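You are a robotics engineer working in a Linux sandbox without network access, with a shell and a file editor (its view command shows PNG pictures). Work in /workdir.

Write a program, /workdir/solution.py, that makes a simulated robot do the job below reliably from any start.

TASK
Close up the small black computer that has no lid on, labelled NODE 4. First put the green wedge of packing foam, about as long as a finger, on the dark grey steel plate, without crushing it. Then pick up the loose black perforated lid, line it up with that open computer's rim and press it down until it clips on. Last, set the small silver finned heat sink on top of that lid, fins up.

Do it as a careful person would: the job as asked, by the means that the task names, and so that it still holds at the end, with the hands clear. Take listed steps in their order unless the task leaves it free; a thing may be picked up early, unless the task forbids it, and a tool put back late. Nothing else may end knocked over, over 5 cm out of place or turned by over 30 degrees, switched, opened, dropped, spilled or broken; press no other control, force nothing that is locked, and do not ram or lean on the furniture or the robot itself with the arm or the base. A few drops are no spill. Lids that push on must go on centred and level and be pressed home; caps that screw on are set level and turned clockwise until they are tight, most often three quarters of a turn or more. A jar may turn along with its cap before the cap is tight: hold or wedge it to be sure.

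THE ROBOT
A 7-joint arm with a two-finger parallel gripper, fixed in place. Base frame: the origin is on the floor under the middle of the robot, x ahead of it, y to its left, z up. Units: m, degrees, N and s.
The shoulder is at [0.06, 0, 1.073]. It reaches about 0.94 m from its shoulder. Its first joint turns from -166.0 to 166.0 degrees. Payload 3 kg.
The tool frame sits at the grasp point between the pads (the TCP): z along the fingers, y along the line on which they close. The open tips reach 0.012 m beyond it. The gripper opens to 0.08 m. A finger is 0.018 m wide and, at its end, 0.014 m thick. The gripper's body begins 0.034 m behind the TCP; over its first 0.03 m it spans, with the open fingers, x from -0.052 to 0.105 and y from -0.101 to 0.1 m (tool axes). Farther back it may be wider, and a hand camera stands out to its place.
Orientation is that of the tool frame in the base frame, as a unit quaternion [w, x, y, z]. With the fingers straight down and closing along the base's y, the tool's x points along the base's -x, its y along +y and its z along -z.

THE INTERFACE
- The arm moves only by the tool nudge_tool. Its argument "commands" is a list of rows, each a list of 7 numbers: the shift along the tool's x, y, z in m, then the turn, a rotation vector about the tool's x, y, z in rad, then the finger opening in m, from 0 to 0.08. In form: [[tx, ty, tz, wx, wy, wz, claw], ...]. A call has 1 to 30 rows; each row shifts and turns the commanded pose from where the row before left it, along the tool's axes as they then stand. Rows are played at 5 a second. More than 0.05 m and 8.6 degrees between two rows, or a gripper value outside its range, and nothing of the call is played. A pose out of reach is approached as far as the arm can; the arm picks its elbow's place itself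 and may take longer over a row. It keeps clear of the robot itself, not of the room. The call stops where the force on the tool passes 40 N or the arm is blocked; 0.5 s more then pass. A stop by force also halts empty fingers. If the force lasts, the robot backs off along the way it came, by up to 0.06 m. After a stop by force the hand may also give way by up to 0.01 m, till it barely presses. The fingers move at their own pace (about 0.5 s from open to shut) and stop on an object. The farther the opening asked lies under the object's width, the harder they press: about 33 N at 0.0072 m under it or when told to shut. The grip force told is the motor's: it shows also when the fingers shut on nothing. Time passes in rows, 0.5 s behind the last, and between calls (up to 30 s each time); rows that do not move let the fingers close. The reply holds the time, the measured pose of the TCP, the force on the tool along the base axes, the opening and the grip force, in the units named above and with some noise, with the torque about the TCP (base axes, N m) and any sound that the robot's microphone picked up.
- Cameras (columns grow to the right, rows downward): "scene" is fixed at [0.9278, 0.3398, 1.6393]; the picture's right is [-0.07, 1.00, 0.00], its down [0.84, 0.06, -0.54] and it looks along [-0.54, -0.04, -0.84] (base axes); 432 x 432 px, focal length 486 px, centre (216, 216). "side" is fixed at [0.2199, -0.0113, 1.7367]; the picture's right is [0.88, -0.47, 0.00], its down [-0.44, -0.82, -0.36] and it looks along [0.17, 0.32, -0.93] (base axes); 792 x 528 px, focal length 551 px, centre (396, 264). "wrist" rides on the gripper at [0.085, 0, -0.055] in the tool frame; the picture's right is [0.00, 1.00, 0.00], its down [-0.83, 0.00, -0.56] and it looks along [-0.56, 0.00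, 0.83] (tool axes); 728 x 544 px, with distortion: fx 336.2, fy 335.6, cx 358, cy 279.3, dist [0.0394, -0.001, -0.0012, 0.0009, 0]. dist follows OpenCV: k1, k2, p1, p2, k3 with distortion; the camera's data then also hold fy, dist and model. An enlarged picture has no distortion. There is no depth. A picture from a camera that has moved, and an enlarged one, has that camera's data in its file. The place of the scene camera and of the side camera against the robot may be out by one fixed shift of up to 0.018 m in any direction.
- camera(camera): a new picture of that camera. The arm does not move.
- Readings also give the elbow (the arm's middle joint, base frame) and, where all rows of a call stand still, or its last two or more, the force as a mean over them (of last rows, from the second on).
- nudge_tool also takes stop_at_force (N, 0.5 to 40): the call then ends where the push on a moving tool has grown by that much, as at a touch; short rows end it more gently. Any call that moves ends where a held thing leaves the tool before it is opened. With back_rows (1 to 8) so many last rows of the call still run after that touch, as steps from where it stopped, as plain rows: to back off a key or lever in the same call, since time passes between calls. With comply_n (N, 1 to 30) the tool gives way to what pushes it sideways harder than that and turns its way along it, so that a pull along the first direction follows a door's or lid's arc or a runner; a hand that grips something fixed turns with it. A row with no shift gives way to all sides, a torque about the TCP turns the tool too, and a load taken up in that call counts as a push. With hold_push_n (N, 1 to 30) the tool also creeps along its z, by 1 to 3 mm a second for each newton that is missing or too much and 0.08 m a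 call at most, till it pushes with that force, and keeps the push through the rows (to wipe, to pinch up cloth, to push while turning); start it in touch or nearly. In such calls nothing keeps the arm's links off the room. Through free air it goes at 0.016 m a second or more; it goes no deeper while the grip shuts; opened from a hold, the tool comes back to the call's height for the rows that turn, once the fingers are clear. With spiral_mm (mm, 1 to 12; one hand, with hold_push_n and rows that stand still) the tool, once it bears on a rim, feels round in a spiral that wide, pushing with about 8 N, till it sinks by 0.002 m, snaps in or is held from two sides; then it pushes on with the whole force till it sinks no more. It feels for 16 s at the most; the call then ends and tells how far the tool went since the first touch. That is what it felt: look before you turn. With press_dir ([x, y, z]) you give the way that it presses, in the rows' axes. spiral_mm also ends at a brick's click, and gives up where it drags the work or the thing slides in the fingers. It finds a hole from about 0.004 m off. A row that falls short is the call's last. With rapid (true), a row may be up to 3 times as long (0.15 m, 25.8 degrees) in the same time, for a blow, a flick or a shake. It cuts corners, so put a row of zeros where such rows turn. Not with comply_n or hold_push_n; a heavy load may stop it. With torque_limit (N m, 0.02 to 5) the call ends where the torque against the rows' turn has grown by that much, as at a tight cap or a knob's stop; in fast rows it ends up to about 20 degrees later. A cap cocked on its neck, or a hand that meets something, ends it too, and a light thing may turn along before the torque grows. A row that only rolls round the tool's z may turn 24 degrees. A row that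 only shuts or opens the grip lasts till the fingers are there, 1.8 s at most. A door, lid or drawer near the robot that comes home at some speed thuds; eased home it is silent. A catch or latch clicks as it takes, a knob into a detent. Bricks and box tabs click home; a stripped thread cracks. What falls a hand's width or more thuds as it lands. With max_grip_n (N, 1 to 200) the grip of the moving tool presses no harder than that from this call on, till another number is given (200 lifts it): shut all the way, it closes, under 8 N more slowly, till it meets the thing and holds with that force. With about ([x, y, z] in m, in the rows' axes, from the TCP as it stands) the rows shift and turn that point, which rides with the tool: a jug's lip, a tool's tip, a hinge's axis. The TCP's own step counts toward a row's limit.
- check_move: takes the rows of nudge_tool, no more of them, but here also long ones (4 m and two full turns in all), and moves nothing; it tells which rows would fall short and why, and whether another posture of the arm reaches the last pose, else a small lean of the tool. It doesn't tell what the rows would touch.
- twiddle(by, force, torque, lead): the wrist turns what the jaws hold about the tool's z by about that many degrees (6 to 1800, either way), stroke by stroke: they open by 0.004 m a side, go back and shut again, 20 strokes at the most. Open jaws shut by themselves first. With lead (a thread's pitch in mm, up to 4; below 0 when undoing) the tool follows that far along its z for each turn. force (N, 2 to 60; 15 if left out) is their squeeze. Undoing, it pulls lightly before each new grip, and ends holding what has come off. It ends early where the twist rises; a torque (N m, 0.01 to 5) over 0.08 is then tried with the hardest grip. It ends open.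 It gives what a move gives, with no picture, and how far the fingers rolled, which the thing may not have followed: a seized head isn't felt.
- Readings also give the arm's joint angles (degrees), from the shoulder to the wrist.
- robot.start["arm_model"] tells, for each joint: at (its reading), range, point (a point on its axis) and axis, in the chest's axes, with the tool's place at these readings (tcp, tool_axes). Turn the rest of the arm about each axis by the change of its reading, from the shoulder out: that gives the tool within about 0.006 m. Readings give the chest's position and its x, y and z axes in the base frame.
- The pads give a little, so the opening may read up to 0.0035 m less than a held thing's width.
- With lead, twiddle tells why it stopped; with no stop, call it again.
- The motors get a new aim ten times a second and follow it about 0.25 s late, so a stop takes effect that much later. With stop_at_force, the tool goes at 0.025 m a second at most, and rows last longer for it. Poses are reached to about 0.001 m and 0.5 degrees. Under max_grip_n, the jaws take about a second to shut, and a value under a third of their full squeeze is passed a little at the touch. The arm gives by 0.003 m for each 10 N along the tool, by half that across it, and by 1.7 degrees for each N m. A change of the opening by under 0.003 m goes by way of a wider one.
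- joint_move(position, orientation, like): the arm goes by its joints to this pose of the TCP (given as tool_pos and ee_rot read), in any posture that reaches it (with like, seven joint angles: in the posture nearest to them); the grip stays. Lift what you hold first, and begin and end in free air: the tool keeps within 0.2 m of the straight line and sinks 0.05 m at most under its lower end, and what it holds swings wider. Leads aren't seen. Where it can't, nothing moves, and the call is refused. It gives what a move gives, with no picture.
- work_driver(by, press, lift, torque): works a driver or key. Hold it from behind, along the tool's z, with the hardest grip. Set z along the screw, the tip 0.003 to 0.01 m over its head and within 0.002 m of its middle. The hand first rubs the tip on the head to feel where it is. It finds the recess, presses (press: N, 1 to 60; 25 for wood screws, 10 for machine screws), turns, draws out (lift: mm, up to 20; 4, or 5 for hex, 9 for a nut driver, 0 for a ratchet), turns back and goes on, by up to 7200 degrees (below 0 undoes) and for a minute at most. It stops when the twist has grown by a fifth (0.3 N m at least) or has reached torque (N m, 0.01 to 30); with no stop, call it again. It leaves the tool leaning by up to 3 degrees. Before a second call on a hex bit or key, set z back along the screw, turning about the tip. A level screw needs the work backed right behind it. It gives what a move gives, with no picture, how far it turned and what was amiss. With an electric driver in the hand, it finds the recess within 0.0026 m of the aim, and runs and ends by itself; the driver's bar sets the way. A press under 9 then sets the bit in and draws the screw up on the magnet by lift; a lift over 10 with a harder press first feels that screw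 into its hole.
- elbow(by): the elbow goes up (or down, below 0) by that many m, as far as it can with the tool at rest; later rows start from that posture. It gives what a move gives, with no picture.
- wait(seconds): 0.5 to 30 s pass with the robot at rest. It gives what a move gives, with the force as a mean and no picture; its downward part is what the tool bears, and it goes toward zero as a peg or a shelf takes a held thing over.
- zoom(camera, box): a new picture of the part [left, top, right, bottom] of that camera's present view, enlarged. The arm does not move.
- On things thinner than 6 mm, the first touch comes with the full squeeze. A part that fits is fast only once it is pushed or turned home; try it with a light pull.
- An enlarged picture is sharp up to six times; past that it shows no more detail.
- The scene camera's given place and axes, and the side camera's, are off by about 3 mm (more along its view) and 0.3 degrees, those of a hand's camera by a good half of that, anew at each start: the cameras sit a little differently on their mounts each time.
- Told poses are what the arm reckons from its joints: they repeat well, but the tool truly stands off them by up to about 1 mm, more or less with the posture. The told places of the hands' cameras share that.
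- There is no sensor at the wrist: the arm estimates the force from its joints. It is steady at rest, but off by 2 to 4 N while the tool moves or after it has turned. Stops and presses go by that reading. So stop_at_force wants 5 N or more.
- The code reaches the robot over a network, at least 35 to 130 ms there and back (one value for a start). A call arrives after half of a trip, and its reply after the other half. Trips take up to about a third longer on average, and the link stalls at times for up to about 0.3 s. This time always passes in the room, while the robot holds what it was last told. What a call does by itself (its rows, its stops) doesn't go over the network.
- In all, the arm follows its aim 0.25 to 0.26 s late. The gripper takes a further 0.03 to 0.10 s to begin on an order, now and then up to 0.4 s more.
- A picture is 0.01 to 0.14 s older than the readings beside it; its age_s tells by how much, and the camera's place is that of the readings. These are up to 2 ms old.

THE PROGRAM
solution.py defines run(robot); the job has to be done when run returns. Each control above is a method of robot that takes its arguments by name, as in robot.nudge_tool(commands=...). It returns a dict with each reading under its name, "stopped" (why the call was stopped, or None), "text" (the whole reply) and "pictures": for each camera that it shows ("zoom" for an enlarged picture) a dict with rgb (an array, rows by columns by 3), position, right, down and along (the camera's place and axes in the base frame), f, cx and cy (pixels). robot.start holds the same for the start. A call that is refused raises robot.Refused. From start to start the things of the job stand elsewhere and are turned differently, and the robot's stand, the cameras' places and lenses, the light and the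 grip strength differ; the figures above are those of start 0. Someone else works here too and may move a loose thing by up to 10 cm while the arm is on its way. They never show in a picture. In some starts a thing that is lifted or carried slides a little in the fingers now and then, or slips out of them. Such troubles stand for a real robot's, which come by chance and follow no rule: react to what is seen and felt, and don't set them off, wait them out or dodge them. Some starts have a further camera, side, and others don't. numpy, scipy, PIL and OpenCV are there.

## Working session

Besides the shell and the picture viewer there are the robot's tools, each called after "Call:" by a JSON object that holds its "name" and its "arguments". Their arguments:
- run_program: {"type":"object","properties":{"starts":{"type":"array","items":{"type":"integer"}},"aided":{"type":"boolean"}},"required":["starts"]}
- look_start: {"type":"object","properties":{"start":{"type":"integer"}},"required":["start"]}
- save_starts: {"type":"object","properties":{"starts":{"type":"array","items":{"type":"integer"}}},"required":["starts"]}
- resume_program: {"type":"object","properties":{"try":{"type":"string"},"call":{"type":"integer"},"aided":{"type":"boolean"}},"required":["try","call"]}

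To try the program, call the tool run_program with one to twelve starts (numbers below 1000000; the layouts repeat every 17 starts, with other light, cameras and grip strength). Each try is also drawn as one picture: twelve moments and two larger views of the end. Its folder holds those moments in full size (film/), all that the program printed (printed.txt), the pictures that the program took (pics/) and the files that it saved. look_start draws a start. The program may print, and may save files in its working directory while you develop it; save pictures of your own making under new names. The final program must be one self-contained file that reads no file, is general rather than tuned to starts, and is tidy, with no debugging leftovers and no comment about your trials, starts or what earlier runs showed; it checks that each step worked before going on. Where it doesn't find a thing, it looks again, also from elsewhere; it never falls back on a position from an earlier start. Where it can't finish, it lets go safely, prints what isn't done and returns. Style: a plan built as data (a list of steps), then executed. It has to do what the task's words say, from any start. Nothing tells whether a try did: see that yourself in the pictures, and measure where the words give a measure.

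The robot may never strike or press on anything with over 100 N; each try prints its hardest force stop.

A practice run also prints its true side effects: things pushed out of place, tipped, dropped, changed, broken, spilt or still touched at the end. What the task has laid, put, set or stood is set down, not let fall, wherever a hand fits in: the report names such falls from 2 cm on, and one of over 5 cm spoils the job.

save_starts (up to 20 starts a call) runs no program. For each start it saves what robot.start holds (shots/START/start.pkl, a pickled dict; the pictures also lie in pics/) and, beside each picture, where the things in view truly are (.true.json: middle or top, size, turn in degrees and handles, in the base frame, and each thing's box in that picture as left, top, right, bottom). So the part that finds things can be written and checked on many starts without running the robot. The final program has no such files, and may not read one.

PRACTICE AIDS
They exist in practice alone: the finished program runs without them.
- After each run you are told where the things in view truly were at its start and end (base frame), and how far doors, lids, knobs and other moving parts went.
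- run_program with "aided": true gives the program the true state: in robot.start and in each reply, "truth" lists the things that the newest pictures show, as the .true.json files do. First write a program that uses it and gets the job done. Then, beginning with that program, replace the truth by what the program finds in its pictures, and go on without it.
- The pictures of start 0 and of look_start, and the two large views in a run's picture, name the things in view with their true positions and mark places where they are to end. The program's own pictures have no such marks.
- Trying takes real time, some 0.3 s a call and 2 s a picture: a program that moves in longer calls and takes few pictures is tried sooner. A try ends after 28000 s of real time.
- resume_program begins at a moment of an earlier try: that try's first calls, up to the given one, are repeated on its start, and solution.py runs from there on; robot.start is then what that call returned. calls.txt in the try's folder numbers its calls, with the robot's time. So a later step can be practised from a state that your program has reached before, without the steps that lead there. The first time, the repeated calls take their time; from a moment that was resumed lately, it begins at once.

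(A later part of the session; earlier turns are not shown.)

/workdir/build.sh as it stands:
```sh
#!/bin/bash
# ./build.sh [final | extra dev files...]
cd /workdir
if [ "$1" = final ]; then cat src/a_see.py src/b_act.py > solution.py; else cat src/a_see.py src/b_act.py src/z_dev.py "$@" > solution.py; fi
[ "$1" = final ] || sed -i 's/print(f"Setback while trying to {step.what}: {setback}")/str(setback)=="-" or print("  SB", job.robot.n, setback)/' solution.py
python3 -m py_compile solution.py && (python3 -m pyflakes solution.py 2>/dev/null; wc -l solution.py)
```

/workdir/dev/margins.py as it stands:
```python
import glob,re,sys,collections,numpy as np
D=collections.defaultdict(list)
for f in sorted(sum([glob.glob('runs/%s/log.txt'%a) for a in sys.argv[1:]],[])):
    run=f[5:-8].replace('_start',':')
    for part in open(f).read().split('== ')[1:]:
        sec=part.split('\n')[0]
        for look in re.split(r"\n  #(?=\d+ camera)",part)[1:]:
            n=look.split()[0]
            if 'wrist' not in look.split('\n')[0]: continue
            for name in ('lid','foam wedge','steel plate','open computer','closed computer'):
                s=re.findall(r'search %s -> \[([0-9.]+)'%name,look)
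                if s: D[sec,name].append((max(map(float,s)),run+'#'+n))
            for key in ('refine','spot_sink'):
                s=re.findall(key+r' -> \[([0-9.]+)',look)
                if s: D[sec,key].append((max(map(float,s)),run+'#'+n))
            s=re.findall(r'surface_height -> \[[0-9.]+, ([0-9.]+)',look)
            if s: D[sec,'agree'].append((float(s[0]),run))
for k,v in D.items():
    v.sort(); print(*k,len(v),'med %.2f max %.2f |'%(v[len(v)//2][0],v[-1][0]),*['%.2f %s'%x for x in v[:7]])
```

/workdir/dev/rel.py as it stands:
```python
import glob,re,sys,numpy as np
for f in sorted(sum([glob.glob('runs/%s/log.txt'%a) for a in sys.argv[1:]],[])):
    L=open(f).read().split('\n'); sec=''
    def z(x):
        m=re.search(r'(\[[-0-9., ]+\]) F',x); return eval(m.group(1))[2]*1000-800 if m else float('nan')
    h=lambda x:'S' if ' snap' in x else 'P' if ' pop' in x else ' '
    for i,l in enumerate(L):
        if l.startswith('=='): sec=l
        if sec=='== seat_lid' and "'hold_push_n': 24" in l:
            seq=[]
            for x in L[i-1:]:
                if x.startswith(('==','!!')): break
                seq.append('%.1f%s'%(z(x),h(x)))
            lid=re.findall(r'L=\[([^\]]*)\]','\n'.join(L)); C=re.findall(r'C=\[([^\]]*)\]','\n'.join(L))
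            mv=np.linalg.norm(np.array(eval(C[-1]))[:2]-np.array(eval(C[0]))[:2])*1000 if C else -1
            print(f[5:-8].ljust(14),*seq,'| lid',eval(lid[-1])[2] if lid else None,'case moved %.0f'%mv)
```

Call:
{"name": "run_program", "arguments": {"starts": [805,813,814,815,816,817], "aided": true}}

```text
start 805: the program ran to its end; ended at 147 s after 93 calls; force stops 0; side effects: none; picture: runs/087_start805/film.png
truly, at the start (base frame, m): foam wedge middle [0.696, 0.34, 0.835], turned -91.0 degrees; steel plate middle [0.335, 0.125, 0.782], turned 120.0 degrees; studded computer middle [0.71, 0.333, 0.817], turned 87.0 degrees; heat sink middle [0.584, 0.537, 0.785], turned -51.0 degrees; black computer lid middle [0.43, 0.3, 0.782], turned -90.0 degrees
truly, at the end (base frame, m): foam wedge middle [0.343, 0.122, 0.794], turned 172.0 degrees; steel plate middle [0.335, 0.125, 0.782], turned 120.0 degrees; studded computer middle [0.711, 0.333, 0.817], turned 87.0 degrees; heat sink middle [0.711, 0.33, 0.838], turned -3.0 degrees; black computer lid middle [0.711, 0.333, 0.831], turned -93.0 degrees; router power plug middle [0.673, 0.41, 0.813], turned -92.0 degrees; mini router middle [0.712, 0.427, 0.817], turned -92.0 degrees; adapter lead plug middle [0.752, 0.297, 0.813], turned 87.0 degrees
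truly, parts that move: node 2 cooling fan turns from 0 (shut) to 360 (open) degrees: -0 at the start, -0 to -0 on the way, -0 at the end; node 4 power button slides from 0 (shut) to 1 (open) mm: -0 at the start, -0 to -0 on the way, -0 at the end; router reset button slides from 0 (shut) to 1 (open) mm: -0 at the start, -0 to -0 on the way, -0 at the end; node 3 power button slides from 0 (shut) to 1 (open) mm: -0 at the start, -0 to -0 on the way, -0 at the end; power strip switch turns from -11 (shut) to 11 (open) degrees: -11 at the start, -11 to -11 on the way, -11 at the end
Done: the wedge is on the plate, the lid is clipped on and the heat sink stands on it.
clock 144.3 calls 91 bench 0.7795 lens [ 1.4134  0.1487 -0.5949]

start 813: the program ran to its end; ended at 134 s after 90 calls; force stops 0; side effects: none; picture: runs/087_start813/film.png
truly, at the start (base frame, m): foam wedge middle [0.696, 0.34, 0.835], turned -91.0 degrees; steel plate middle [0.49, 0.022, 0.782], turned -90.0 degrees; studded computer middle [0.71, 0.333, 0.817], turned 87.0 degrees; heat sink middle [0.426, 0.208, 0.785], turned 4.0 degrees; black computer lid middle [0.43, 0.3, 0.782], turned -90.0 degrees; router power plug middle [0.672, 0.41, 0.813], turned -92.0 degrees
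truly, at the end (base frame, m): foam wedge middle [0.498, 0.027, 0.794], turned -126.0 degrees; steel plate middle [0.49, 0.022, 0.782], turned -90.0 degrees; studded computer middle [0.711, 0.334, 0.817], turned 87.0 degrees; heat sink middle [0.711, 0.334, 0.838], turned -2.0 degrees; black computer lid middle [0.711, 0.334, 0.831], turned -93.0 degrees; router power plug middle [0.673, 0.41, 0.813], turned -92.0 degrees; mini router middle [0.712, 0.427, 0.817], turned -92.0 degrees; adapter lead plug middle [0.752, 0.297, 0.813], turned 87.0 degrees
truly, parts that move: node 2 cooling fan turns from 0 (shut) to 360 (open) degrees: -0 at the start, -0 to -0 on the way, -0 at the end; node 4 power button slides from 0 (shut) to 1 (open) mm: -0 at the start, -0 to -0 on the way, -0 at the end; router reset button slides from 0 (shut) to 1 (open) mm: -0 at the start, -0 to -0 on the way, -0 at the end; node 3 power button slides from 0 (shut) to 1 (open) mm: -0 at the start, -0 to -0 on the way, -0 at the end
Done: the wedge is on the plate, the lid is clipped on and the heat sink stands on it.
clock 130.7 calls 88 bench 0.7795 lens [-0.9227 -0.7783 -0.7583]

start 814: the program ran to its end; ended at 176 s after 118 calls; force stops 0; side effects: none; picture: runs/087_start814/film.png
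truly, at the start (base frame, m): foam wedge middle [0.696, 0.34, 0.835], turned -91.0 degrees; steel plate middle [0.466, -0.007, 0.782], turned -158.0 degrees; studded computer middle [0.71, 0.333, 0.817], turned 87.0 degrees; heat sink middle [0.578, 0.379, 0.785], turned -94.0 degrees; black computer lid middle [0.43, 0.3, 0.782], turned -90.0 degrees
truly, at the end (base frame, m): foam wedge middle [0.473, -0.006, 0.794], turned -126.0 degrees; steel plate middle [0.466, -0.007, 0.782], turned -159.0 degrees; studded computer middle [0.71, 0.332, 0.817], turned 87.0 degrees; heat sink middle [0.71, 0.33, 0.838], turned -2.0 degrees; black computer lid middle [0.71, 0.332, 0.831], turned -93.0 degrees; node 4 power button middle [0.689, 0.286, 0.82], slid to -0.0 (shut 0.0, open 0.001); router power plug middle [0.673, 0.41, 0.813], turned -92.0 degrees; memory card middle [0.708, 0.29, 0.809], turned 177.0 degrees; router reset button middle [0.719, 0.397, 0.819], slid to -0.0 (shut 0.0, open 0.001); mini router middle [0.711, 0.427, 0.817], turned -92.0 degrees; adapter lead plug middle [0.751, 0.296, 0.813], turned 87.0 degrees
truly, parts that move: node 2 cooling fan turns from 0 (shut) to 360 (open) degrees: -0 at the start, -0 to -0 on the way, -0 at the end; node 4 power button slides from 0 (shut) to 1 (open) mm: -0 at the start, -0 to -0 on the way, -0 at the end; router reset button slides from 0 (shut) to 1 (open) mm: -0 at the start, -0 to -0 on the way, -0 at the end; node 3 power button slides from 0 (shut) to 1 (open) mm: -0 at the start, -0 to -0 on the way, -0 at the end; power strip switch turns from -11 (shut) to 11 (open) degrees: -11 at the start, -11 to -11 on the way, -11 at the end
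  SB 27 the fingers lost their hold on the foam wedge
Done: the wedge is on the plate, the lid is clipped on and the heat sink stands on it.
clock 173.0 calls 116 bench 0.7803 lens [-3.3169 -0.1365  1.7782]

start 815: the program ran to its end; ended at 139 s after 93 calls; force stops 0; side effects: none; picture: runs/087_start815/film.png
truly, at the start (base frame, m): foam wedge middle [0.534, 0.591, 0.835], turned -46.0 degrees; steel plate middle [0.542, 0.123, 0.782], turned 42.0 degrees; studded computer middle [0.549, 0.596, 0.817], turned 132.0 degrees; heat sink middle [0.172, 0.393, 0.785], turned -114.0 degrees; black computer lid middle [0.375, 0.375, 0.782], turned -45.0 degrees
truly, at the end (base frame, m): foam wedge middle [0.543, 0.131, 0.794], turned -81.0 degrees; steel plate middle [0.542, 0.123, 0.782], turned 42.0 degrees; studded computer middle [0.551, 0.597, 0.817], turned 132.0 degrees; heat sink middle [0.552, 0.595, 0.838], turned -138.0 degrees; black computer lid middle [0.551, 0.597, 0.831], turned -48.0 degrees; router power plug middle [0.469, 0.624, 0.813], turned -47.0 degrees; mini router middle [0.484, 0.664, 0.817], turned -47.0 degrees
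truly, parts that move: node 2 cooling fan turns from 0 (shut) to 360 (open) degrees: -0 at the start, -0 to -0 on the way, -0 at the end; router reset button slides from 0 (shut) to 1 (open) mm: -0 at the start, -0 to -0 on the way, -0 at the end; node 4 power button slides from 0 (shut) to 1 (open) mm: -0 at the start, -0 to -0 on the way, -0 at the end; node 3 power button slides from 0 (shut) to 1 (open) mm: -0 at the start, -0 to -0 on the way, -0 at the end
Done: the wedge is on the plate, the lid is clipped on and the heat sink stands on it.
clock 136.8 calls 91 bench 0.7798 lens [-0.1157 -0.8088  1.2336]

start 816: the program ran to its end; ended at 161 s after 108 calls; force stops 0; side effects: none; picture: runs/087_start816/film.png
truly, at the start (base frame, m): foam wedge middle [0.696, 0.34, 0.835], turned -91.0 degrees; steel plate middle [0.358, 0.086, 0.782], turned 51.0 degrees; studded computer middle [0.71, 0.333, 0.817], turned 87.0 degrees; heat sink middle [0.399, 0.565, 0.785], turned -2.0 degrees; black computer lid middle [0.43, 0.3, 0.782], turned -90.0 degrees
truly, at the end (base frame, m): foam wedge middle [0.366, 0.088, 0.794], turned -125.0 degrees; steel plate middle [0.358, 0.086, 0.782], turned 50.0 degrees; studded computer middle [0.71, 0.333, 0.817], turned 87.0 degrees; heat sink middle [0.71, 0.333, 0.838], turned -3.0 degrees; black computer lid middle [0.71, 0.333, 0.83], turned -93.0 degrees; router power plug middle [0.673, 0.41, 0.813], turned -92.0 degrees; mini router middle [0.712, 0.427, 0.817], turned -92.0 degrees; adapter lead plug middle [0.751, 0.296, 0.813], turned 87.0 degrees
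truly, parts that move: node 2 cooling fan turns from 0 (shut) to 360 (open) degrees: -0 at the start, -0 to -0 on the way, -0 at the end; node 4 power button slides from 0 (shut) to 1 (open) mm: -0 at the start, -0 to -0 on the way, -0 at the end; router reset button slides from 0 (shut) to 1 (open) mm: -0 at the start, -0 to -0 on the way, -0 at the end; node 3 power button slides from 0 (shut) to 1 (open) mm: -0 at the start, -0 to -0 on the way, -0 at the end
  SB 27 the fingers lost their hold on the foam wedge
Done: the wedge is on the plate, the lid is clipped on and the heat sink stands on it.
clock 157.6 calls 106 bench 0.7804 lens [-2.095   1.3971  2.9656]

start 817: the program ran to its end; ended at 155 s after 132 calls; force stops 0; side effects: none; picture: runs/087_start817/film.png
truly, at the start (base frame, m): foam wedge middle [0.696, 0.34, 0.835], turned -91.0 degrees; steel plate middle [0.384, 0.023, 0.782], turned -176.0 degrees; studded computer middle [0.71, 0.333, 0.817], turned 87.0 degrees; heat sink middle [0.543, 0.328, 0.785], turned 106.0 degrees; black computer lid middle [0.43, 0.3, 0.782], turned -90.0 degrees; router power plug middle [0.672, 0.41, 0.813], turned -92.0 degrees
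truly, at the end (base frame, m): foam wedge middle [0.39, 0.028, 0.794], turned -126.0 degrees; steel plate middle [0.384, 0.023, 0.782], turned -176.0 degrees; studded computer middle [0.71, 0.332, 0.817], turned 87.0 degrees; heat sink middle [0.711, 0.331, 0.838], turned 177.0 degrees; black computer lid middle [0.71, 0.332, 0.831], turned -93.0 degrees; router power plug middle [0.673, 0.41, 0.813], turned -92.0 degrees; mini router middle [0.711, 0.427, 0.817], turned -92.0 degrees; adapter lead plug middle [0.751, 0.296, 0.813], turned 87.0 degrees
truly, parts that move: node 4 power button slides from 0 (shut) to 1 (open) mm: -0 at the start, -0 to -0 on the way, -0 at the end; node 2 cooling fan turns from 0 (shut) to 360 (open) degrees: -0 at the start, -0 to -0 on the way, -0 at the end; router reset button slides from 0 (shut) to 1 (open) mm: -0 at the start, -0 to -0 on the way, -0 at the end; node 3 power button slides from 0 (shut) to 1 (open) mm: -0 at the start, -0 to -0 on the way, -0 at the end; power strip switch turns from -11 (shut) to 11 (open) degrees: -11 at the start, -11 to -11 on the way, -11 at the end
Done: the wedge is on the plate, the lid is clipped on and the heat sink stands on it.
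clock 152.1 calls 130 bench 0.7801 lens [ 4.346   0.0413 -5.1651]
```

```bash
cd /workdir && for s in 814 816; do grep -E "^  #(2[2-9]|3[0-3]) " runs/087_start$s/log.txt | sed -E 's/ q \[[^]]*\]//' | cut -c1-210; echo; done; python3 dev/rel.py '087*'; python3 dev/margins.py '087*' | cut -c1-130
```

```text
  #22 31.3 nudge 13 {'stop_at_force': 6} [0.6935, 0.3318, 0.8453] F [-0.8, 0.5, -0.1] w 0.042 0.1   
  #23 33.3 nudge 1 {'max_grip_n': 3} [0.6935, 0.3319, 0.8455] F [-0.6, 0.4, -0.2] w 0.0234 1.7    W=[0.695, 0.34, 0.835, -90.0, 11.0]
  #24 35.0 nudge 3  [0.6929, 0.3317, 0.8452] F [0.4, 0.3, -1.0] w 0.018 0.4    W=[0.694, 0.34, 0.836, -91.0, 11.0]
  #25 36.9 nudge 4  [0.6935, 0.3313, 0.8723] F [-0.4, 0.6, -2.6] w 0.0158 4.8    W=[0.695, 0.34, 0.864, -91.0, 11.0]
  #26 39.0 nudge 8  [0.52, 0.3427, 0.8356] F [-1.3, -1.5, -1.6] w 0.0158 4.0    W=[0.526, 0.349, 0.827, -126.0, 11.0]
  #27 42.5 nudge 14  [0.4667, -0.0058, 0.8526] F [-1.1, -0.7, -1.0] w 0.0 0.1 l; the commanded pose is now the measured one   W=[0.52, 0.082, 0.789, -125.0, 0.0]
  #28 43.3 nudge 1  [0.4662, -0.0063, 0.8531] F [-0.1, -0.6, -1.7] w 0.0 0.0   
  #29 44.1 nudge 1  [0.4662, -0.0063, 0.8531] F [-0.5, -0.4, -1.6] w 0.0 0.0   
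  #30 44.9 nudge 1  [0.4662, -0.0063, 0.8531] F [-0.3, -0.5, -1.1] w 0.0 0.1   
  #31 46.0 nudge 2  [0.4662, -0.0063, 0.8531] F [-0.6, -0.6, -0.8] w 0.015 0.0   
  #32 47.0 nudge 2  [0.4662, -0.0063, 0.8531] F [-0.7, -0.1, -0.5] w 0.015 0.1   
  #33 48.4 nudge 4  [0.4794, 0.0734, 0.8807] F [-0.9, -1.2, -1.3] w 0.08 0.1   

  #22 33.3 nudge 14 {'stop_at_force': 6} [0.6943, 0.3306, 0.8451] F [-0.7, 0.5, 0.5] w 0.042 0.1   
  #23 35.3 nudge 1 {'max_grip_n': 3} [0.6948, 0.3308, 0.8454] F [-0.9, 0.2, -0.2] w 0.0238 2.0    W=[0.696, 0.34, 0.835, -92.0, 12.0]
  #24 36.4 nudge 3  [0.6948, 0.3308, 0.8455] F [-1.0, 0.5, -0.4] w 0.0226 1.5   
  #25 38.2 nudge 4  [0.6945, 0.3307, 0.8667] F [-0.7, -0.3, -1.6] w 0.0216 1.8    W=[0.696, 0.34, 0.856, -92.0, 11.0]
  #26 40.4 nudge 8  [0.52, 0.3409, 0.8308] F [0.7, -0.6, -0.8] w 0.0212 1.5    W=[0.525, 0.347, 0.82, -126.0, 9.0]
  #27 43.7 nudge 12  [0.3565, 0.0856, 0.8523] F [-0.7, -0.3, -0.2] w 0.0 11.3 l; the commanded pose is now the measured one   W=[0.423, 0.152, 0.789, -126.0, 0.0]
  #28 44.4 nudge 1  [0.3564, 0.0855, 0.8525] F [-0.5, -0.4, -0.4] w 0.0 11.3   
  #29 45.2 nudge 1  [0.3564, 0.0855, 0.8525] F [-0.6, -0.3, -0.5] w 0.0 11.1   
  #30 45.9 nudge 1  [0.3564, 0.0855, 0.8525] F [-0.6, -0.4, -0.5] w 0.0 11.9   
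  #31 47.1 nudge 2  [0.3564, 0.0855, 0.8525] F [-0.6, -0.5, -0.5] w 0.015 0.0   
  #32 48.0 nudge 2  [0.3564, 0.0855, 0.8525] F [-0.8, -0.3, -0.4] w 0.015 0.0   
  #33 49.4 nudge 4  [0.3994, 0.1539, 0.8809] F [-1.1, -1.5, -1.2] w 0.08 0.1   

087_start805   42.4  41.0S 41.2  41.7  41.7  59.3  | lid 0.831 case moved 1
087_start813   42.5  40.7S 40.9  41.3  41.3  59.7  | lid 0.831 case moved 1
087_start814   42.0  40.6S 40.8  41.1  39.5  57.8  | lid 0.831 case moved 1
087_start815   41.5  40.0S 40.2  40.1  39.1  56.8  | lid 0.831 case moved 2
087_start816   42.1  40.5  40.7  39.9S 58.0  | lid 0.83 case moved 0
087_start817   41.8  40.2S 40.4  40.4  38.5  57.2  | lid 0.831 case moved 1
measure_bench agree 6 med 0.90 max 0.92 | 0.89 087:813 0.89 087:815 0.89 087:817 0.90 087:805 0.90 087:814 0.92 087:816
measure_case open computer 12 med 0.65 max 0.68 | 0.56 087:815#7 0.61 087:813#7 0.62 087:815#11 0.62 087:817#7 0.62 087:816#11 0.6
measure_case refine 6 med 0.71 max 0.77 | 0.69 087:815#11 0.70 087:817#11 0.71 087:814#11 0.71 087:816#11 0.74 087:813#11 0.77 087
find_plate steel plate 6 med 0.97 max 1.00 | 0.72 087:815#14 0.94 087:805#15 0.96 087:816#14 0.97 087:813#14 0.99 087:817#14 1.00 
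pick_wedge foam wedge 16 med 1.00 max 1.00 | 0.89 087:805#17 0.92 087:817#16 0.93 087:813#16 0.95 087:814#16 0.96 087:815#18 0.96 
carry_wedge steel plate 6 med 0.70 max 0.78 | 0.63 087:816#46 0.66 087:815#30 0.68 087:817#28 0.70 087:814#46 0.76 087:813#28 0.78
check_wedge foam wedge 6 med 1.00 max 1.00 | 0.99 087:817#34 0.99 087:814#52 1.00 087:805#35 1.00 087:813#34 1.00 087:815#36 1.00 
check_wedge steel plate 6 med 0.87 max 0.95 | 0.79 087:805#35 0.81 087:814#52 0.84 087:817#34 0.87 087:815#36 0.88 087:816#52 0.95
pick_lid lid 12 med 0.94 max 0.96 | 0.92 087:805#40 0.93 087:815#41 0.93 087:814#57 0.94 087:816#57 0.94 087:813#40 0.94 087:815#3
pick_lid refine 18 med 0.99 max 1.00 | 0.92 087:805#47 0.95 087:815#48 0.95 087:816#64 0.96 087:814#64 0.97 087:813#38 0.97 087:81
seat_lid refine 12 med 0.91 max 0.94 | 0.87 087:805#51 0.87 087:813#51 0.87 087:816#68 0.88 087:815#52 0.90 087:814#67 0.90 087:81
check_lid open computer 6 med 0.00 max 0.00 | 0.00 087:805#66 0.00 087:813#66 0.00 087:814#83 0.00 087:815#67 0.00 087:816#83 0.00
check_lid closed computer 6 med 0.79 max 0.84 | 0.73 087:815#67 0.76 087:816#83 0.77 087:805#66 0.79 087:813#66 0.80 087:817#65 0.
check_lid refine 6 med 0.86 max 0.89 | 0.81 087:813#66 0.83 087:815#67 0.86 087:814#83 0.86 087:816#83 0.86 087:817#65 0.89 087:80
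pick_sink spot_sink 14 med 0.75 max 0.82 | 0.56 087:814#96 0.61 087:814#100 0.61 087:813#72 0.63 087:815#75 0.65 087:805#73 0.69 0
set_sink_down closed computer 6 med 0.75 max 0.76 | 0.74 087:805#85 0.74 087:815#85 0.75 087:813#82 0.75 087:816#100 0.76 087:817#
set_sink_down refine 6 med 0.94 max 0.96 | 0.93 087:815#85 0.93 087:805#85 0.94 087:813#82 0.94 087:816#100 0.96 087:814#110 0.96 
check_sink spot_sink 6 med 0.82 max 0.84 | 0.76 087:815#90 0.80 087:813#87 0.82 087:814#115 0.82 087:805#90 0.83 087:817#129 0.84 
```

```bash
cd /workdir && ./build.sh final && awk 'length>120' solution.py; grep -n -i -E "trial|debug|truth|pickle|[^_]open\(|TODO" solution.py; cp -r src dev/src_088; cp solution.py dev/final_088.py; sed -n '/def close_in/,/def measure_plate/p' solution.py
```

```text
1546 solution.py
    def close_in(self, thing, measure, grasp):
        """Hover just over a thing once two looks agree on it, following it if it has been moved.
        Returns its pose and the hand that grasp(pose) gives for it. While the thing lies as it did,
        only the first close look may change the way round in which it is taken."""
        self.arm.opening = WIDE_OPEN
        pose = self.find(thing, measure)
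        hand = grasp(pose)
        for look in range(6):
            top = max(pose.place(thing.shape.vertices)[:, 2].max(),
                      self.ground(self.fingertips(hand, WIDE_OPEN), 0.01).max(),
                      self.rim - PALM if self.mat.gap(pose.p) < 0.11 else self.bench)
            hover = self.with_tips_at(top + 0.018, hand, WIDE_OPEN)
            self.travel(hover)
            before, from_near = pose, measure(self.look(), pose)
            pose = self.last_seen[thing.name] = from_near or self.find(thing, measure)
            shift, planned, hand = apart(pose.p, before.p), hand, grasp(pose)
            if hand.R[:, 0] @ planned.R[:, 0] < 0.97:
                if look == 0 or shift > 0.015 or abs(pose.R[:, 0] @ before.R[:, 0]) < 0.98:
                    continue
                hand = Pose(at_height(hand.p, planned.p[2]), planned.R)
            if shift < 0.008:
                if not from_near:
                    self.travel(hover)
                self.arm.go(Pose(at_height(hand.p, hover.p[2]), hand.R))
                return pose, hand
        raise Setback(f"the {thing.name} does not stay where it was seen")

    def measure_plate(self, view, guess):
```

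Call:
{"name": "run_program", "arguments": {"starts": [821,822,823,824,825,826,827,828,829,830,831,832]}}

```text
start 821: the program ran to its end; ended at 153 s after 114 calls; force stops 0; side effects: none; picture: runs/088_start821/film.png
truly, at the start (base frame, m): foam wedge middle [0.796, 0.14, 0.835], turned -91.0 degrees; steel plate middle [0.528, -0.33, 0.782], turned 46.0 degrees; studded computer middle [0.81, 0.133, 0.817], turned 87.0 degrees; heat sink middle [0.436, 0.379, 0.785], turned -73.0 degrees; black computer lid middle [0.53, 0.1, 0.782], turned -90.0 degrees
truly, at the end (base frame, m): foam wedge middle [0.534, -0.324, 0.794], turned -125.0 degrees; steel plate middle [0.528, -0.33, 0.782], turned 46.0 degrees; studded computer middle [0.81, 0.133, 0.817], turned 88.0 degrees; heat sink middle [0.812, 0.131, 0.838], turned -2.0 degrees; black computer lid middle [0.81, 0.133, 0.831], turned -93.0 degrees; router power plug middle [0.773, 0.21, 0.813], turned -92.0 degrees; node 4 power button middle [0.789, 0.086, 0.82], slid to -0.0 (shut 0.0, open 0.001); memory card middle [0.809, 0.091, 0.809], turned 178.0 degrees; router reset button middle [0.819, 0.197, 0.819], slid to -0.0 (shut 0.0, open 0.001); mini router middle [0.812, 0.227, 0.817], turned -92.0 degrees; node 3 power button middle [0.8, 0.268, 0.82], slid to -0.0 (shut 0.0, open 0.001); adapter lead plug middle [0.851, 0.097, 0.813], turned 88.0 degrees; black computer lid middle [0.821, 0.315, 0.831], turned 88.0 degrees; studded computer middle [0.821, 0.315, 0.817], turned 88.0 degrees; adapter lead plug middle [0.889, 0.187, 0.813], turned -92.0 degrees; adapter lead plug middle [0.862, 0.279, 0.813], turned 88.0 degrees
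truly, parts that move: node 3 power button slides from 0 (shut) to 1 (open) mm: -0 at the start, -0 to -0 on the way, -0 at the end; node 2 cooling fan turns from 0 (shut) to 360 (open) degrees: -0 at the start, -0 to -0 on the way, -0 at the end; node 4 power button slides from 0 (shut) to 1 (open) mm: -0 at the start, -0 to -0 on the way, -0 at the end; router reset button slides from 0 (shut) to 1 (open) mm: -0 at the start, -0 to -0 on the way, -0 at the end; power strip switch turns from -11 (shut) to 11 (open) degrees: -11 at the start, -11 to -11 on the way, -11 at the end
Done: the wedge is on the plate, the lid is clipped on and the heat sink stands on it.

start 822: the program ran to its end; ended at 165 s after 127 calls; force stops 0; side effects: none; picture: runs/088_start822/film.png
truly, at the start (base frame, m): foam wedge middle [0.696, 0.34, 0.835], turned -91.0 degrees; steel plate middle [0.335, 0.125, 0.782], turned 120.0 degrees; studded computer middle [0.71, 0.333, 0.817], turned 87.0 degrees; heat sink middle [0.584, 0.537, 0.785], turned -51.0 degrees; black computer lid middle [0.43, 0.3, 0.782], turned -90.0 degrees; router power plug middle [0.672, 0.41, 0.813], turned -92.0 degrees
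truly, at the end (base frame, m): foam wedge middle [0.34, 0.12, 0.794], turned 171.0 degrees; steel plate middle [0.335, 0.125, 0.782], turned 120.0 degrees; studded computer middle [0.711, 0.334, 0.817], turned 87.0 degrees; heat sink middle [0.71, 0.331, 0.838], turned -3.0 degrees; black computer lid middle [0.71, 0.333, 0.83], turned -93.0 degrees; router power plug middle [0.673, 0.41, 0.813], turned -92.0 degrees; node 4 power button middle [0.69, 0.287, 0.82], slid to -0.0 (shut 0.0, open 0.001); memory card middle [0.709, 0.291, 0.809], turned 177.0 degrees; router reset button middle [0.719, 0.397, 0.819], slid to -0.0 (shut 0.0, open 0.001); mini router middle [0.712, 0.427, 0.817], turned -92.0 degrees; node 3 power button middle [0.7, 0.468, 0.82], slid to -0.0 (shut 0.0, open 0.001); adapter lead plug middle [0.752, 0.297, 0.813], turned 87.0 degrees; black computer lid middle [0.721, 0.515, 0.831], turned 88.0 degrees; studded computer middle [0.721, 0.515, 0.817], turned 88.0 degrees; adapter lead plug middle [0.789, 0.387, 0.813], turned -92.0 degrees; adapter lead plug middle [0.762, 0.479, 0.813], turned 88.0 degrees
truly, parts that move: node 2 cooling fan turns from 0 (shut) to 360 (open) degrees: -0 at the start, -0 to -0 on the way, -0 at the end; node 4 power button slides from 0 (shut) to 1 (open) mm: -0 at the start, -0 to -0 on the way, -0 at the end; router reset button slides from 0 (shut) to 1 (open) mm: -0 at the start, -0 to -0 on the way, -0 at the end; node 3 power button slides from 0 (shut) to 1 (open) mm: -0 at the start, -0 to -0 on the way, -0 at the end
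Setback while trying to clip the lid onto the open computer: the fingers lost their hold on the lid
Done: the wedge is on the plate, the lid is clipped on and the heat sink stands on it.

start 823: the program ran to its end; ended at 167 s after 128 calls; force stops 0; side effects: none; picture: runs/088_start823/film.png
truly, at the start (base frame, m): foam wedge middle [0.21, 0.746, 0.835], turned -1.0 degrees; steel plate middle [0.532, 0.355, 0.782], turned 153.0 degrees; studded computer middle [0.217, 0.76, 0.817], turned 177.0 degrees; heat sink middle [0.177, 0.368, 0.785], turned -17.0 degrees; black computer lid middle [0.25, 0.48, 0.782], turned 0.0 degrees; thin foam sliver middle [-0.135, 0.619, 0.781], turned 0.0 degrees; router power lead middle [-0.122, 0.735, 0.796]; black computer lid middle [0.035, 0.77, 0.831], turned 178.0 degrees; router power plug middle [0.14, 0.722, 0.813], turned -2.0 degrees
truly, at the end (base frame, m): foam wedge middle [0.527, 0.363, 0.794], turned -36.0 degrees; steel plate middle [0.532, 0.355, 0.782], turned 153.0 degrees; studded computer middle [0.218, 0.761, 0.817], turned 177.0 degrees; heat sink middle [0.221, 0.761, 0.838], turned 87.0 degrees; black computer lid middle [0.218, 0.761, 0.831], turned -2.0 degrees; router power plug middle [0.141, 0.723, 0.813], turned -2.0 degrees; node 4 power button middle [0.265, 0.74, 0.82], slid to -0.0 (shut 0.0, open 0.001); memory card middle [0.26, 0.759, 0.809], turned -93.0 degrees; router reset button middle [0.154, 0.769, 0.819], slid to -0.0 (shut 0.0, open 0.001); mini router middle [0.123, 0.761, 0.817], turned -2.0 degrees; node 3 power button middle [0.082, 0.75, 0.82], slid to -0.0 (shut 0.0, open 0.001); adapter lead plug middle [0.254, 0.802, 0.813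], turned 177.0 degrees; black computer lid middle [0.035, 0.771, 0.831], turned 178.0 degrees; studded computer middle [0.035, 0.771, 0.817], turned 178.0 degrees; adapter lead plug middle [0.164, 0.839, 0.813], turned -2.0 degrees; adapter lead plug middle [0.071, 0.812, 0.813], turned 178.0 degrees
truly, parts that move: node 3 power button slides from 0 (shut) to 1 (open) mm: -0 at the start, -0 to -0 on the way, -0 at the end; node 2 cooling fan turns from 0 (shut) to 360 (open) degrees: -0 at the start, -0 to -0 on the way, -0 at the end; node 4 power button slides from 0 (shut) to 1 (open) mm: -0 at the start, -0 to -0 on the way, -0 at the end; router reset button slides from 0 (shut) to 1 (open) mm: -0 at the start, -0 to -0 on the way, -0 at the end
Setback while trying to clip the lid onto the open computer: the fingers lost their hold on the lid
Done: the wedge is on the plate, the lid is clipped on and the heat sink stands on it.

start 824: the program ran to its end; ended at 157 s after 96 calls; force stops 0; side effects: none; picture: runs/088_start824/film.png
truly, at the start (base frame, m): foam wedge middle [0.39, -0.696, 0.835], turned 179.0 degrees; steel plate middle [0.151, -0.26, 0.782], turned -87.0 degrees; studded computer middle [0.383, -0.71, 0.817], turned -3.0 degrees; heat sink middle [0.289, -0.546, 0.785], turned -177.0 degrees; black computer lid middle [0.35, -0.43, 0.782], turned 180.0 degrees
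truly, at the end (base frame, m): foam wedge middle [0.148, -0.266, 0.794], turned 77.0 degrees; steel plate middle [0.151, -0.26, 0.782], turned -87.0 degrees; studded computer middle [0.382, -0.71, 0.817], turned -3.0 degrees; heat sink middle [0.38, -0.71, 0.838], turned -93.0 degrees; black computer lid middle [0.382, -0.71, 0.831], turned 177.0 degrees; router power plug middle [0.46, -0.673, 0.813], turned 178.0 degrees; node 4 power button middle [0.335, -0.689, 0.82], slid to -0.0 (shut 0.0, open 0.001); memory card middle [0.34, -0.708, 0.809], turned 87.0 degrees; router reset button middle [0.447, -0.719, 0.819], slid to -0.0 (shut 0.0, open 0.001); mini router middle [0.477, -0.712, 0.817], turned 178.0 degrees; node 3 power button middle [0.518, -0.7, 0.82], slid to -0.0 (shut 0.0, open 0.001); foam crumb middle [0.202, -0.588, 0.781], turned 131.0 degrees; adapter lead plug middle [0.346, -0.751, 0.813], turned -3.0 degrees; black computer lid middle [0.565, -0.721, 0.831], turned -2.0 degrees; studded computer middle [0.565, -0.721, 0.817], turned -2.0 degrees; adapter lead plug middle [0.436, -0.789, 0.813], turned 178.0 degrees
truly, parts that move: node 2 cooling fan turns from 0 (shut) to 360 (open) degrees: -0 at the start, -0 to -0 on the way, -0 at the end; node 4 power button slides from 0 (shut) to 1 (open) mm: -0 at the start, -0 to -0 on the way, -0 at the end; router reset button slides from 0 (shut) to 1 (open) mm: -0 at the start, -0 to -0 on the way, -0 at the end; node 3 power button slides from 0 (shut) to 1 (open) mm: -0 at the start, -0 to -0 on the way, -0 at the end
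Done: the wedge is on the plate, the lid is clipped on and the heat sink stands on it.

start 825: the program ran to its end; ended at 180 s after 123 calls; force stops 0; side effects: none; picture: runs/088_start825/film.png
truly, at the start (base frame, m): foam wedge middle [0.803, -0.252, 0.835], turned -136.0 degrees; steel plate middle [0.423, -0.208, 0.782], turned -110.0 degrees; studded computer middle [0.808, -0.267, 0.817], turned 42.0 degrees; heat sink middle [0.854, 0.146, 0.785], turned -64.0 degrees; black computer lid middle [0.587, -0.092, 0.782], turned -135.0 degrees
truly, at the end (base frame, m): foam wedge middle [0.432, -0.211, 0.794], turned -172.0 degrees; steel plate middle [0.423, -0.208, 0.782], turned -110.0 degrees; studded computer middle [0.809, -0.268, 0.817], turned 43.0 degrees; heat sink middle [0.81, -0.268, 0.838], turned -47.0 degrees; black computer lid middle [0.809, -0.268, 0.831], turned -137.0 degrees; router power plug middle [0.836, -0.186, 0.813], turned -137.0 degrees; node 4 power button middle [0.761, -0.286, 0.82], slid to -0.0 (shut 0.0, open 0.001); memory card middle [0.778, -0.296, 0.809], turned 133.0 degrees; router reset button middle [0.859, -0.228, 0.819], slid to -0.0 (shut 0.0, open 0.001); mini router middle [0.876, -0.201, 0.817], turned -137.0 degrees; node 3 power button middle [0.897, -0.164, 0.82], slid to -0.0 (shut 0.0, open 0.001); adapter lead plug middle [0.812, -0.322, 0.813], turned 43.0 degrees; black computer lid middle [0.945, -0.145, 0.831], turned 43.0 degrees; studded computer middle [0.945, -0.145, 0.817], turned 43.0 degrees; adapter lead plug middle [0.902, -0.285, 0.813], turned -137.0 degrees; adapter lead plug middle [0.949, -0.2, 0.813], turned 43.0 degrees
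truly, parts that move: node 2 cooling fan turns from 0 (shut) to 360 (open) degrees: -0 at the start, -0 to -0 on the way, -0 at the end; node 4 power button slides from 0 (shut) to 1 (open) mm: -0 at the start, -0 to -0 on the way, -0 at the end; router reset button slides from 0 (shut) to 1 (open) mm: -0 at the start, -0 to -0 on the way, -0 at the end; node 3 power button slides from 0 (shut) to 1 (open) mm: -0 at the start, -0 to -0 on the way, -0 at the end
Setback while trying to put the foam wedge on the steel plate: the fingers lost their hold on the foam wedge
Setback while trying to set the heat sink on the lid, fins up: the fingers lost their hold on the heat sink
Done: the wedge is on the plate, the lid is clipped on and the heat sink stands on it.

start 826: the program ran to its end; ended at 131 s after 90 calls; force stops 0; side effects: none; picture: runs/088_start826/film.png
truly, at the start (base frame, m): foam wedge middle [0.696, 0.29, 0.835], turned -91.0 degrees; steel plate middle [0.424, -0.003, 0.782], turned 10.0 degrees; studded computer middle [0.71, 0.283, 0.817], turned 87.0 degrees; heat sink middle [0.394, 0.618, 0.785], turned 154.0 degrees; black computer lid middle [0.43, 0.25, 0.782], turned -90.0 degrees
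truly, at the end (base frame, m): foam wedge middle [0.434, -0.009, 0.794], turned -126.0 degrees; steel plate middle [0.424, -0.003, 0.782], turned 10.0 degrees; studded computer middle [0.712, 0.283, 0.817], turned 87.0 degrees; heat sink middle [0.712, 0.282, 0.838], turned 177.0 degrees; black computer lid middle [0.712, 0.283, 0.831], turned -93.0 degrees; router power plug middle [0.673, 0.36, 0.813], turned -92.0 degrees; node 4 power button middle [0.69, 0.236, 0.82], slid to -0.0 (shut 0.0, open 0.001); memory card middle [0.71, 0.241, 0.809], turned 177.0 degrees; router reset button middle [0.719, 0.347, 0.819], slid to -0.0 (shut 0.0, open 0.001); mini router middle [0.711, 0.377, 0.817], turned -92.0 degrees; node 3 power button middle [0.7, 0.418, 0.82], slid to -0.0 (shut 0.0, open 0.001); adapter lead plug middle [0.752, 0.247, 0.813], turned 87.0 degrees; black computer lid middle [0.721, 0.465, 0.831], turned 88.0 degrees; studded computer middle [0.721, 0.465, 0.817], turned 88.0 degrees; adapter lead plug middle [0.789, 0.337, 0.813], turned -92.0 degrees; adapter lead plug middle [0.762, 0.429, 0.813], turned 88.0 degrees
truly, parts that move: node 3 power button slides from 0 (shut) to 1 (open) mm: -0 at the start, -0 to -0 on the way, -0 at the end; node 2 cooling fan turns from 0 (shut) to 360 (open) degrees: -0 at the start, -0 to -0 on the way, -0 at the end; node 4 power button slides from 0 (shut) to 1 (open) mm: -0 at the start, -0 to -0 on the way, -0 at the end; router reset button slides from 0 (shut) to 1 (open) mm: -0 at the start, -0 to -0 on the way, -0 at the end
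Done: the wedge is on the plate, the lid is clipped on and the heat sink stands on it.

start 827: the program ran to its end; ended at 134 s after 88 calls; force stops 0; side effects: none; picture: runs/088_start827/film.png
truly, at the start (base frame, m): foam wedge middle [0.39, -0.696, 0.835], turned 179.0 degrees; steel plate middle [-0.004, -0.581, 0.782], turned -158.0 degrees; studded computer middle [0.383, -0.71, 0.817], turned -3.0 degrees; heat sink middle [0.282, -0.487, 0.785], turned 48.0 degrees; black computer lid middle [0.35, -0.43, 0.782], turned -180.0 degrees
truly, at the end (base frame, m): foam wedge middle [0.002, -0.588, 0.794], turned 144.0 degrees; steel plate middle [-0.004, -0.581, 0.782], turned -158.0 degrees; studded computer middle [0.383, -0.711, 0.817], turned -3.0 degrees; heat sink middle [0.381, -0.712, 0.838], turned 87.0 degrees; black computer lid middle [0.383, -0.711, 0.831], turned 177.0 degrees; router power plug middle [0.46, -0.673, 0.813], turned 178.0 degrees; node 4 power button middle [0.336, -0.69, 0.82], slid to -0.0 (shut 0.0, open 0.001); memory card middle [0.341, -0.709, 0.809], turned 87.0 degrees; router reset button middle [0.447, -0.719, 0.819], slid to -0.0 (shut 0.0, open 0.001); mini router middle [0.477, -0.711, 0.817], turned 178.0 degrees; node 3 power button middle [0.518, -0.7, 0.82], slid to -0.0 (shut 0.0, open 0.001); adapter lead plug middle [0.347, -0.752, 0.813], turned -3.0 degrees; black computer lid middle [0.565, -0.721, 0.831], turned -2.0 degrees; studded computer middle [0.565, -0.721, 0.817], turned -2.0 degrees; adapter lead plug middle [0.437, -0.789, 0.813], turned 178.0 degrees; adapter lead plug middle [0.529, -0.762, 0.813], turned -2.0 degrees
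truly, parts that move: node 2 cooling fan turns from 0 (shut) to 360 (open) degrees: -0 at the start, -0 to -0 on the way, -0 at the end; router reset button slides from 0 (shut) to 1 (open) mm: -0 at the start, -0 to -0 on the way, -0 at the end; node 4 power button slides from 0 (shut) to 1 (open) mm: -0 at the start, -0 to -0 on the way, -0 at the end; node 3 power button slides from 0 (shut) to 1 (open) mm: -0 at the start, -0 to -0 on the way, -0 at the end
Done: the wedge is on the plate, the lid is clipped on and the heat sink stands on it.

start 828: the program ran to its end; ended at 219 s after 151 calls; force stops 0; side effects: none; picture: runs/088_start828/film.png
truly, at the start (base frame, m): foam wedge middle [0.31, 0.746, 0.835], turned -1.0 degrees; steel plate middle [0.51, 0.39, 0.782], turned 23.0 degrees; studded computer middle [0.317, 0.76, 0.817], turned 177.0 degrees; heat sink middle [0.18, 0.483, 0.785], turned -61.0 degrees; black computer lid middle [0.35, 0.48, 0.782], turned 0.0 degrees; thin foam sliver middle [-0.035, 0.619, 0.781], turned 0.0 degrees
truly, at the end (base frame, m): foam wedge middle [0.509, 0.396, 0.794], turned -36.0 degrees; steel plate middle [0.51, 0.39, 0.782], turned 23.0 degrees; studded computer middle [0.317, 0.758, 0.817], turned 177.0 degrees; heat sink middle [0.316, 0.759, 0.838], turned -92.0 degrees; black computer lid middle [0.317, 0.758, 0.831], turned -3.0 degrees; router power plug middle [0.241, 0.722, 0.813], turned -2.0 degrees; node 4 power button middle [0.364, 0.737, 0.82], slid to -0.0 (shut 0.0, open 0.001); memory card middle [0.359, 0.756, 0.809], turned -93.0 degrees; router reset button middle [0.254, 0.768, 0.819], slid to -0.0 (shut 0.0, open 0.001); mini router middle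 [0.223, 0.761, 0.817], turned -2.0 degrees; node 3 power button middle [0.183, 0.75, 0.82], slid to -0.0 (shut 0.0, open 0.001); adapter lead plug middle [0.354, 0.799, 0.813], turned 177.0 degrees; black computer lid middle [0.135, 0.77, 0.831], turned 178.0 degrees; studded computer middle [0.135, 0.77, 0.817], turned 178.0 degrees; adapter lead plug middle [0.264, 0.839, 0.813], turned -2.0 degrees; adapter lead plug middle [0.171, 0.812, 0.813], turned 178.0 degrees
truly, parts that move: node 2 cooling fan turns from 0 (shut) to 360 (open) degrees: -0 at the start, -0 to -0 on the way, -0 at the end; node 4 power button slides from 0 (shut) to 1 (open) mm: -0 at the start, -0 to -0 on the way, -0 at the end; router reset button slides from 0 (shut) to 1 (open) mm: -0 at the start, -0 to -0 on the way, -0 at the end; node 3 power button slides from 0 (shut) to 1 (open) mm: -0 at the start, -0 to -0 on the way, -0 at the end
Setback while trying to clip the lid onto the open computer: the fingers lost their hold on the lid
Setback while trying to clip the lid onto the open computer: the lid lay where the fingers could not get round it
Done: the wedge is on the plate, the lid is clipped on and the heat sink stands on it.

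start 829: the program ran to its end; ended at 135 s after 91 calls; force stops 0; side effects: none; picture: runs/088_start829/film.png
truly, at the start (base frame, m): foam wedge middle [0.746, 0.34, 0.835], turned -91.0 degrees; steel plate middle [0.36, 0.045, 0.782], turned 139.0 degrees; studded computer middle [0.76, 0.333, 0.817], turned 87.0 degrees; heat sink middle [0.493, 0.588, 0.785], turned 90.0 degrees; black computer lid middle [0.48, 0.3, 0.782], turned -90.0 degrees; router power plug middle [0.722, 0.41, 0.813], turned -92.0 degrees; mini router middle [0.761, 0.427, 0.817], turned -92.0 degrees; adapter lead plug middle [0.801, 0.296, 0.813], turned 87.0 degrees
truly, at the end (base frame, m): foam wedge middle [0.367, 0.051, 0.794], turned -125.0 degrees; steel plate middle [0.36, 0.045, 0.782], turned 139.0 degrees; studded computer middle [0.761, 0.333, 0.817], turned 87.0 degrees; heat sink middle [0.761, 0.331, 0.838], turned -3.0 degrees; black computer lid middle [0.761, 0.333, 0.831], turned -92.0 degrees; router power plug middle [0.723, 0.41, 0.813], turned -92.0 degrees; node 4 power button middle [0.74, 0.286, 0.82], slid to -0.0 (shut 0.0, open 0.001); memory card middle [0.759, 0.291, 0.809], turned 177.0 degrees; router reset button middle [0.769, 0.397, 0.819], slid to -0.0 (shut 0.0, open 0.001); mini router middle [0.761, 0.427, 0.817], turned -92.0 degrees; node 3 power button middle [0.75, 0.468, 0.82], slid to -0.0 (shut 0.0, open 0.001); adapter lead plug middle [0.802, 0.296, 0.813], turned 87.0 degrees; black computer lid middle [0.771, 0.515, 0.831], turned 88.0 degrees; studded computer middle [0.771, 0.515, 0.817], turned 88.0 degrees; adapter lead plug middle [0.839, 0.387, 0.813], turned -92.0 degrees; adapter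 lead plug middle [0.812, 0.479, 0.813], turned 88.0 degrees
truly, parts that move: node 3 power button slides from 0 (shut) to 1 (open) mm: -0 at the start, -0 to -0 on the way, -0 at the end; node 2 cooling fan turns from 0 (shut) to 360 (open) degrees: -0 at the start, -0 to -0 on the way, -0 at the end; node 4 power button slides from 0 (shut) to 1 (open) mm: -0 at the start, -0 to -0 on the way, -0 at the end; router reset button slides from 0 (shut) to 1 (open) mm: -0 at the start, -0 to -0 on the way, -0 at the end; power strip switch turns from -11 (shut) to 11 (open) degrees: -11 at the start, -11 to -11 on the way, -11 at the end
Done: the wedge is on the plate, the lid is clipped on and the heat sink stands on it.

start 830: the program ran to its end; ended at 156 s after 109 calls; force stops 0; side effects: none; picture: runs/088_start830/film.png
truly, at the start (base frame, m): foam wedge middle [0.696, 0.34, 0.835], turned -91.0 degrees; steel plate middle [0.49, 0.022, 0.782], turned -90.0 degrees; studded computer middle [0.71, 0.333, 0.817], turned 87.0 degrees; heat sink middle [0.426, 0.208, 0.785], turned 4.0 degrees; black computer lid middle [0.43, 0.3, 0.782], turned -90.0 degrees
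truly, at the end (base frame, m): foam wedge middle [0.496, 0.027, 0.794], turned -126.0 degrees; steel plate middle [0.49, 0.022, 0.782], turned -90.0 degrees; studded computer middle [0.709, 0.334, 0.817], turned 87.0 degrees; heat sink middle [0.71, 0.332, 0.838], turned -4.0 degrees; black computer lid middle [0.709, 0.334, 0.831], turned -94.0 degrees; router power plug middle [0.673, 0.41, 0.813], turned -92.0 degrees; node 4 power button middle [0.687, 0.287, 0.82], slid to -0.0 (shut 0.0, open 0.001); memory card middle [0.707, 0.292, 0.809], turned 177.0 degrees; router reset button middle [0.719, 0.397, 0.819], slid to -0.0 (shut 0.0, open 0.001); mini router middle [0.711, 0.427, 0.817], turned -92.0 degrees; node 3 power button middle [0.7, 0.468, 0.82], slid to -0.0 (shut 0.0, open 0.001); adapter lead plug middle [0.75, 0.297, 0.813], turned 87.0 degrees; black computer lid middle [0.721, 0.515, 0.831], turned 88.0 degrees; studded computer middle [0.721, 0.515, 0.817], turned 88.0 degrees; adapter lead plug middle [0.789, 0.387, 0.813], turned -92.0 degrees; adapter lead plug middle [0.762, 0.48, 0.813], turned 88.0 degrees
truly, parts that move: node 2 cooling fan turns from 0 (shut) to 360 (open) degrees: -0 at the start, -0 to -0 on the way, -0 at the end; router reset button slides from 0 (shut) to 1 (open) mm: -0 at the start, -0 to -0 on the way, -0 at the end; node 4 power button slides from 0 (shut) to 1 (open) mm: -0 at the start, -0 to -0 on the way, -0 at the end; node 3 power button slides from 0 (shut) to 1 (open) mm: -0 at the start, -0 to -0 on the way, -0 at the end
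Setback while trying to set the heat sink on the lid, fins up: the fingers lost their hold on the heat sink
Done: the wedge is on the plate, the lid is clipped on and the heat sink stands on it.

start 831: the program ran to its end; ended at 213 s after 141 calls; force stops 0; side effects: none; picture: runs/088_start831/film.png
truly, at the start (base frame, m): foam wedge middle [0.696, 0.34, 0.835], turned -91.0 degrees; steel plate middle [0.466, -0.007, 0.782], turned -158.0 degrees; studded computer middle [0.71, 0.333, 0.817], turned 87.0 degrees; heat sink middle [0.578, 0.379, 0.785], turned -94.0 degrees; black computer lid middle [0.43, 0.3, 0.782], turned -90.0 degrees; torn card scrap middle [0.758, 0.096, 0.783], its own corners [[0.752, 0.134, 0.783], [0.721, 0.09, 0.791], [0.769, 0.061, 0.786], [0.798, 0.104, 0.784]], 100% lying open; adapter lead middle [0.832, 0.105, 0.793]; node 4 power button middle [0.689, 0.286, 0.82], slid to -0.0 (shut 0.0, open 0.001); dark foam shaving middle [0.791, 0.171, 0.781], turned -90.0 degrees; power adapter middle [0.872, -0.145, 0.797], turned 32.0 degrees
truly, at the end (base frame, m): foam wedge middle [0.475, -0.008, 0.794], turned -126.0 degrees; steel plate middle [0.466, -0.007, 0.782], turned -158.0 degrees; studded computer middle [0.71, 0.332, 0.817], turned 88.0 degrees; heat sink middle [0.711, 0.329, 0.838], turned -1.0 degrees; black computer lid middle [0.71, 0.332, 0.831], turned -92.0 degrees; foam crumb middle [0.523, 0.229, 0.781], turned -127.0 degrees; node 4 power button middle [0.689, 0.285, 0.82], slid to -0.0 (shut 0.0, open 0.001); router power plug middle [0.673, 0.41, 0.813], turned -92.0 degrees; memory card middle [0.709, 0.29, 0.809], turned 178.0 degrees; router reset button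 middle [0.719, 0.397, 0.819], slid to -0.0 (shut 0.0, open 0.001); mini router middle [0.712, 0.427, 0.817], turned -92.0 degrees; node 3 power button middle [0.7, 0.468, 0.82], slid to -0.0 (shut 0.0, open 0.001); adapter lead plug middle [0.751, 0.296, 0.813], turned 88.0 degrees; black computer lid middle [0.721, 0.515, 0.831], turned 88.0 degrees; adapter lead plug middle [0.789, 0.387, 0.813], turned -92.0 degrees; studded computer middle [0.721, 0.515, 0.817], turned 88.0 degrees
truly, parts that move: node 4 power button slides from 0 (shut) to 1 (open) mm: -0 at the start, -0 to -0 on the way, -0 at the end; node 2 cooling fan turns from 0 (shut) to 360 (open) degrees: -0 at the start, -0 to -0 on the way, -0 at the end; router reset button slides from 0 (shut) to 1 (open) mm: -0 at the start, -0 to -0 on the way, -0 at the end; node 3 power button slides from 0 (shut) to 1 (open) mm: -0 at the start, -0 to -0 on the way, -0 at the end
Setback while trying to clip the lid onto the open computer: the fingers lost their hold on the lid
Setback while trying to clip the lid onto the open computer: the lid lay where the fingers could not get round it
Done: the wedge is on the plate, the lid is clipped on and the heat sink stands on it.

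start 832: the program ran to its end; ended at 206 s after 149 calls; force stops 0; side effects: none; picture: runs/088_start832/film.png
truly, at the start (base frame, m): foam wedge middle [0.535, 0.591, 0.835], turned -46.0 degrees; steel plate middle [0.542, 0.123, 0.782], turned 42.0 degrees; studded computer middle [0.55, 0.596, 0.817], turned 132.0 degrees; heat sink middle [0.173, 0.393, 0.785], turned -114.0 degrees; black computer lid middle [0.375, 0.375, 0.782], turned -45.0 degrees
truly, at the end (base frame, m): foam wedge middle [0.547, 0.126, 0.794], turned -80.0 degrees; steel plate middle [0.542, 0.123, 0.782], turned 42.0 degrees; studded computer middle [0.551, 0.597, 0.817], turned 132.0 degrees; heat sink middle [0.551, 0.596, 0.838], turned -138.0 degrees; black computer lid middle [0.551, 0.597, 0.831], turned -48.0 degrees; router power plug middle [0.469, 0.624, 0.813], turned -47.0 degrees; node 4 power button middle [0.569, 0.549, 0.82], slid to -0.0 (shut 0.0, open 0.001); memory card middle [0.579, 0.566, 0.809], turned -138.0 degrees; router reset button middle [0.511, 0.647, 0.819], slid to -0.0 (shut 0.0, open 0.001); mini router middle [0.484, 0.664, 0.817], turned -47.0 degrees; node 3 power button middle [0.447, 0.685, 0.82], slid to -0.0 (shut 0.0, open 0.001); adapter lead plug middle [0.605, 0.6, 0.813], turned 132.0 degrees; black computer lid middle [0.428, 0.733, 0.831], turned 133.0 degrees; studded computer middle [0.428, 0.733, 0.817], turned 133.0 degrees; adapter lead plug middle [0.568, 0.69, 0.813], turned -47.0 degrees; adapter lead plug middle [0.483, 0.737, 0.813], turned 133.0 degrees
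truly, parts that move: node 2 cooling fan turns from 0 (shut) to 360 (open) degrees: -0 at the start, -0 to -0 on the way, -0 at the end; node 4 power button slides from 0 (shut) to 1 (open) mm: -0 at the start, -0 to -0 on the way, -0 at the end; router reset button slides from 0 (shut) to 1 (open) mm: -0 at the start, -0 to -0 on the way, -0 at the end; node 3 power button slides from 0 (shut) to 1 (open) mm: -0 at the start, -0 to -0 on the way, -0 at the end
Setback while trying to clip the lid onto the open computer: the fingers lost their hold on the lid
Setback while trying to clip the lid onto the open computer: the lid lay where the fingers could not get round it
Done: the wedge is on the plate, the lid is clipped on and the heat sink stands on it.
```

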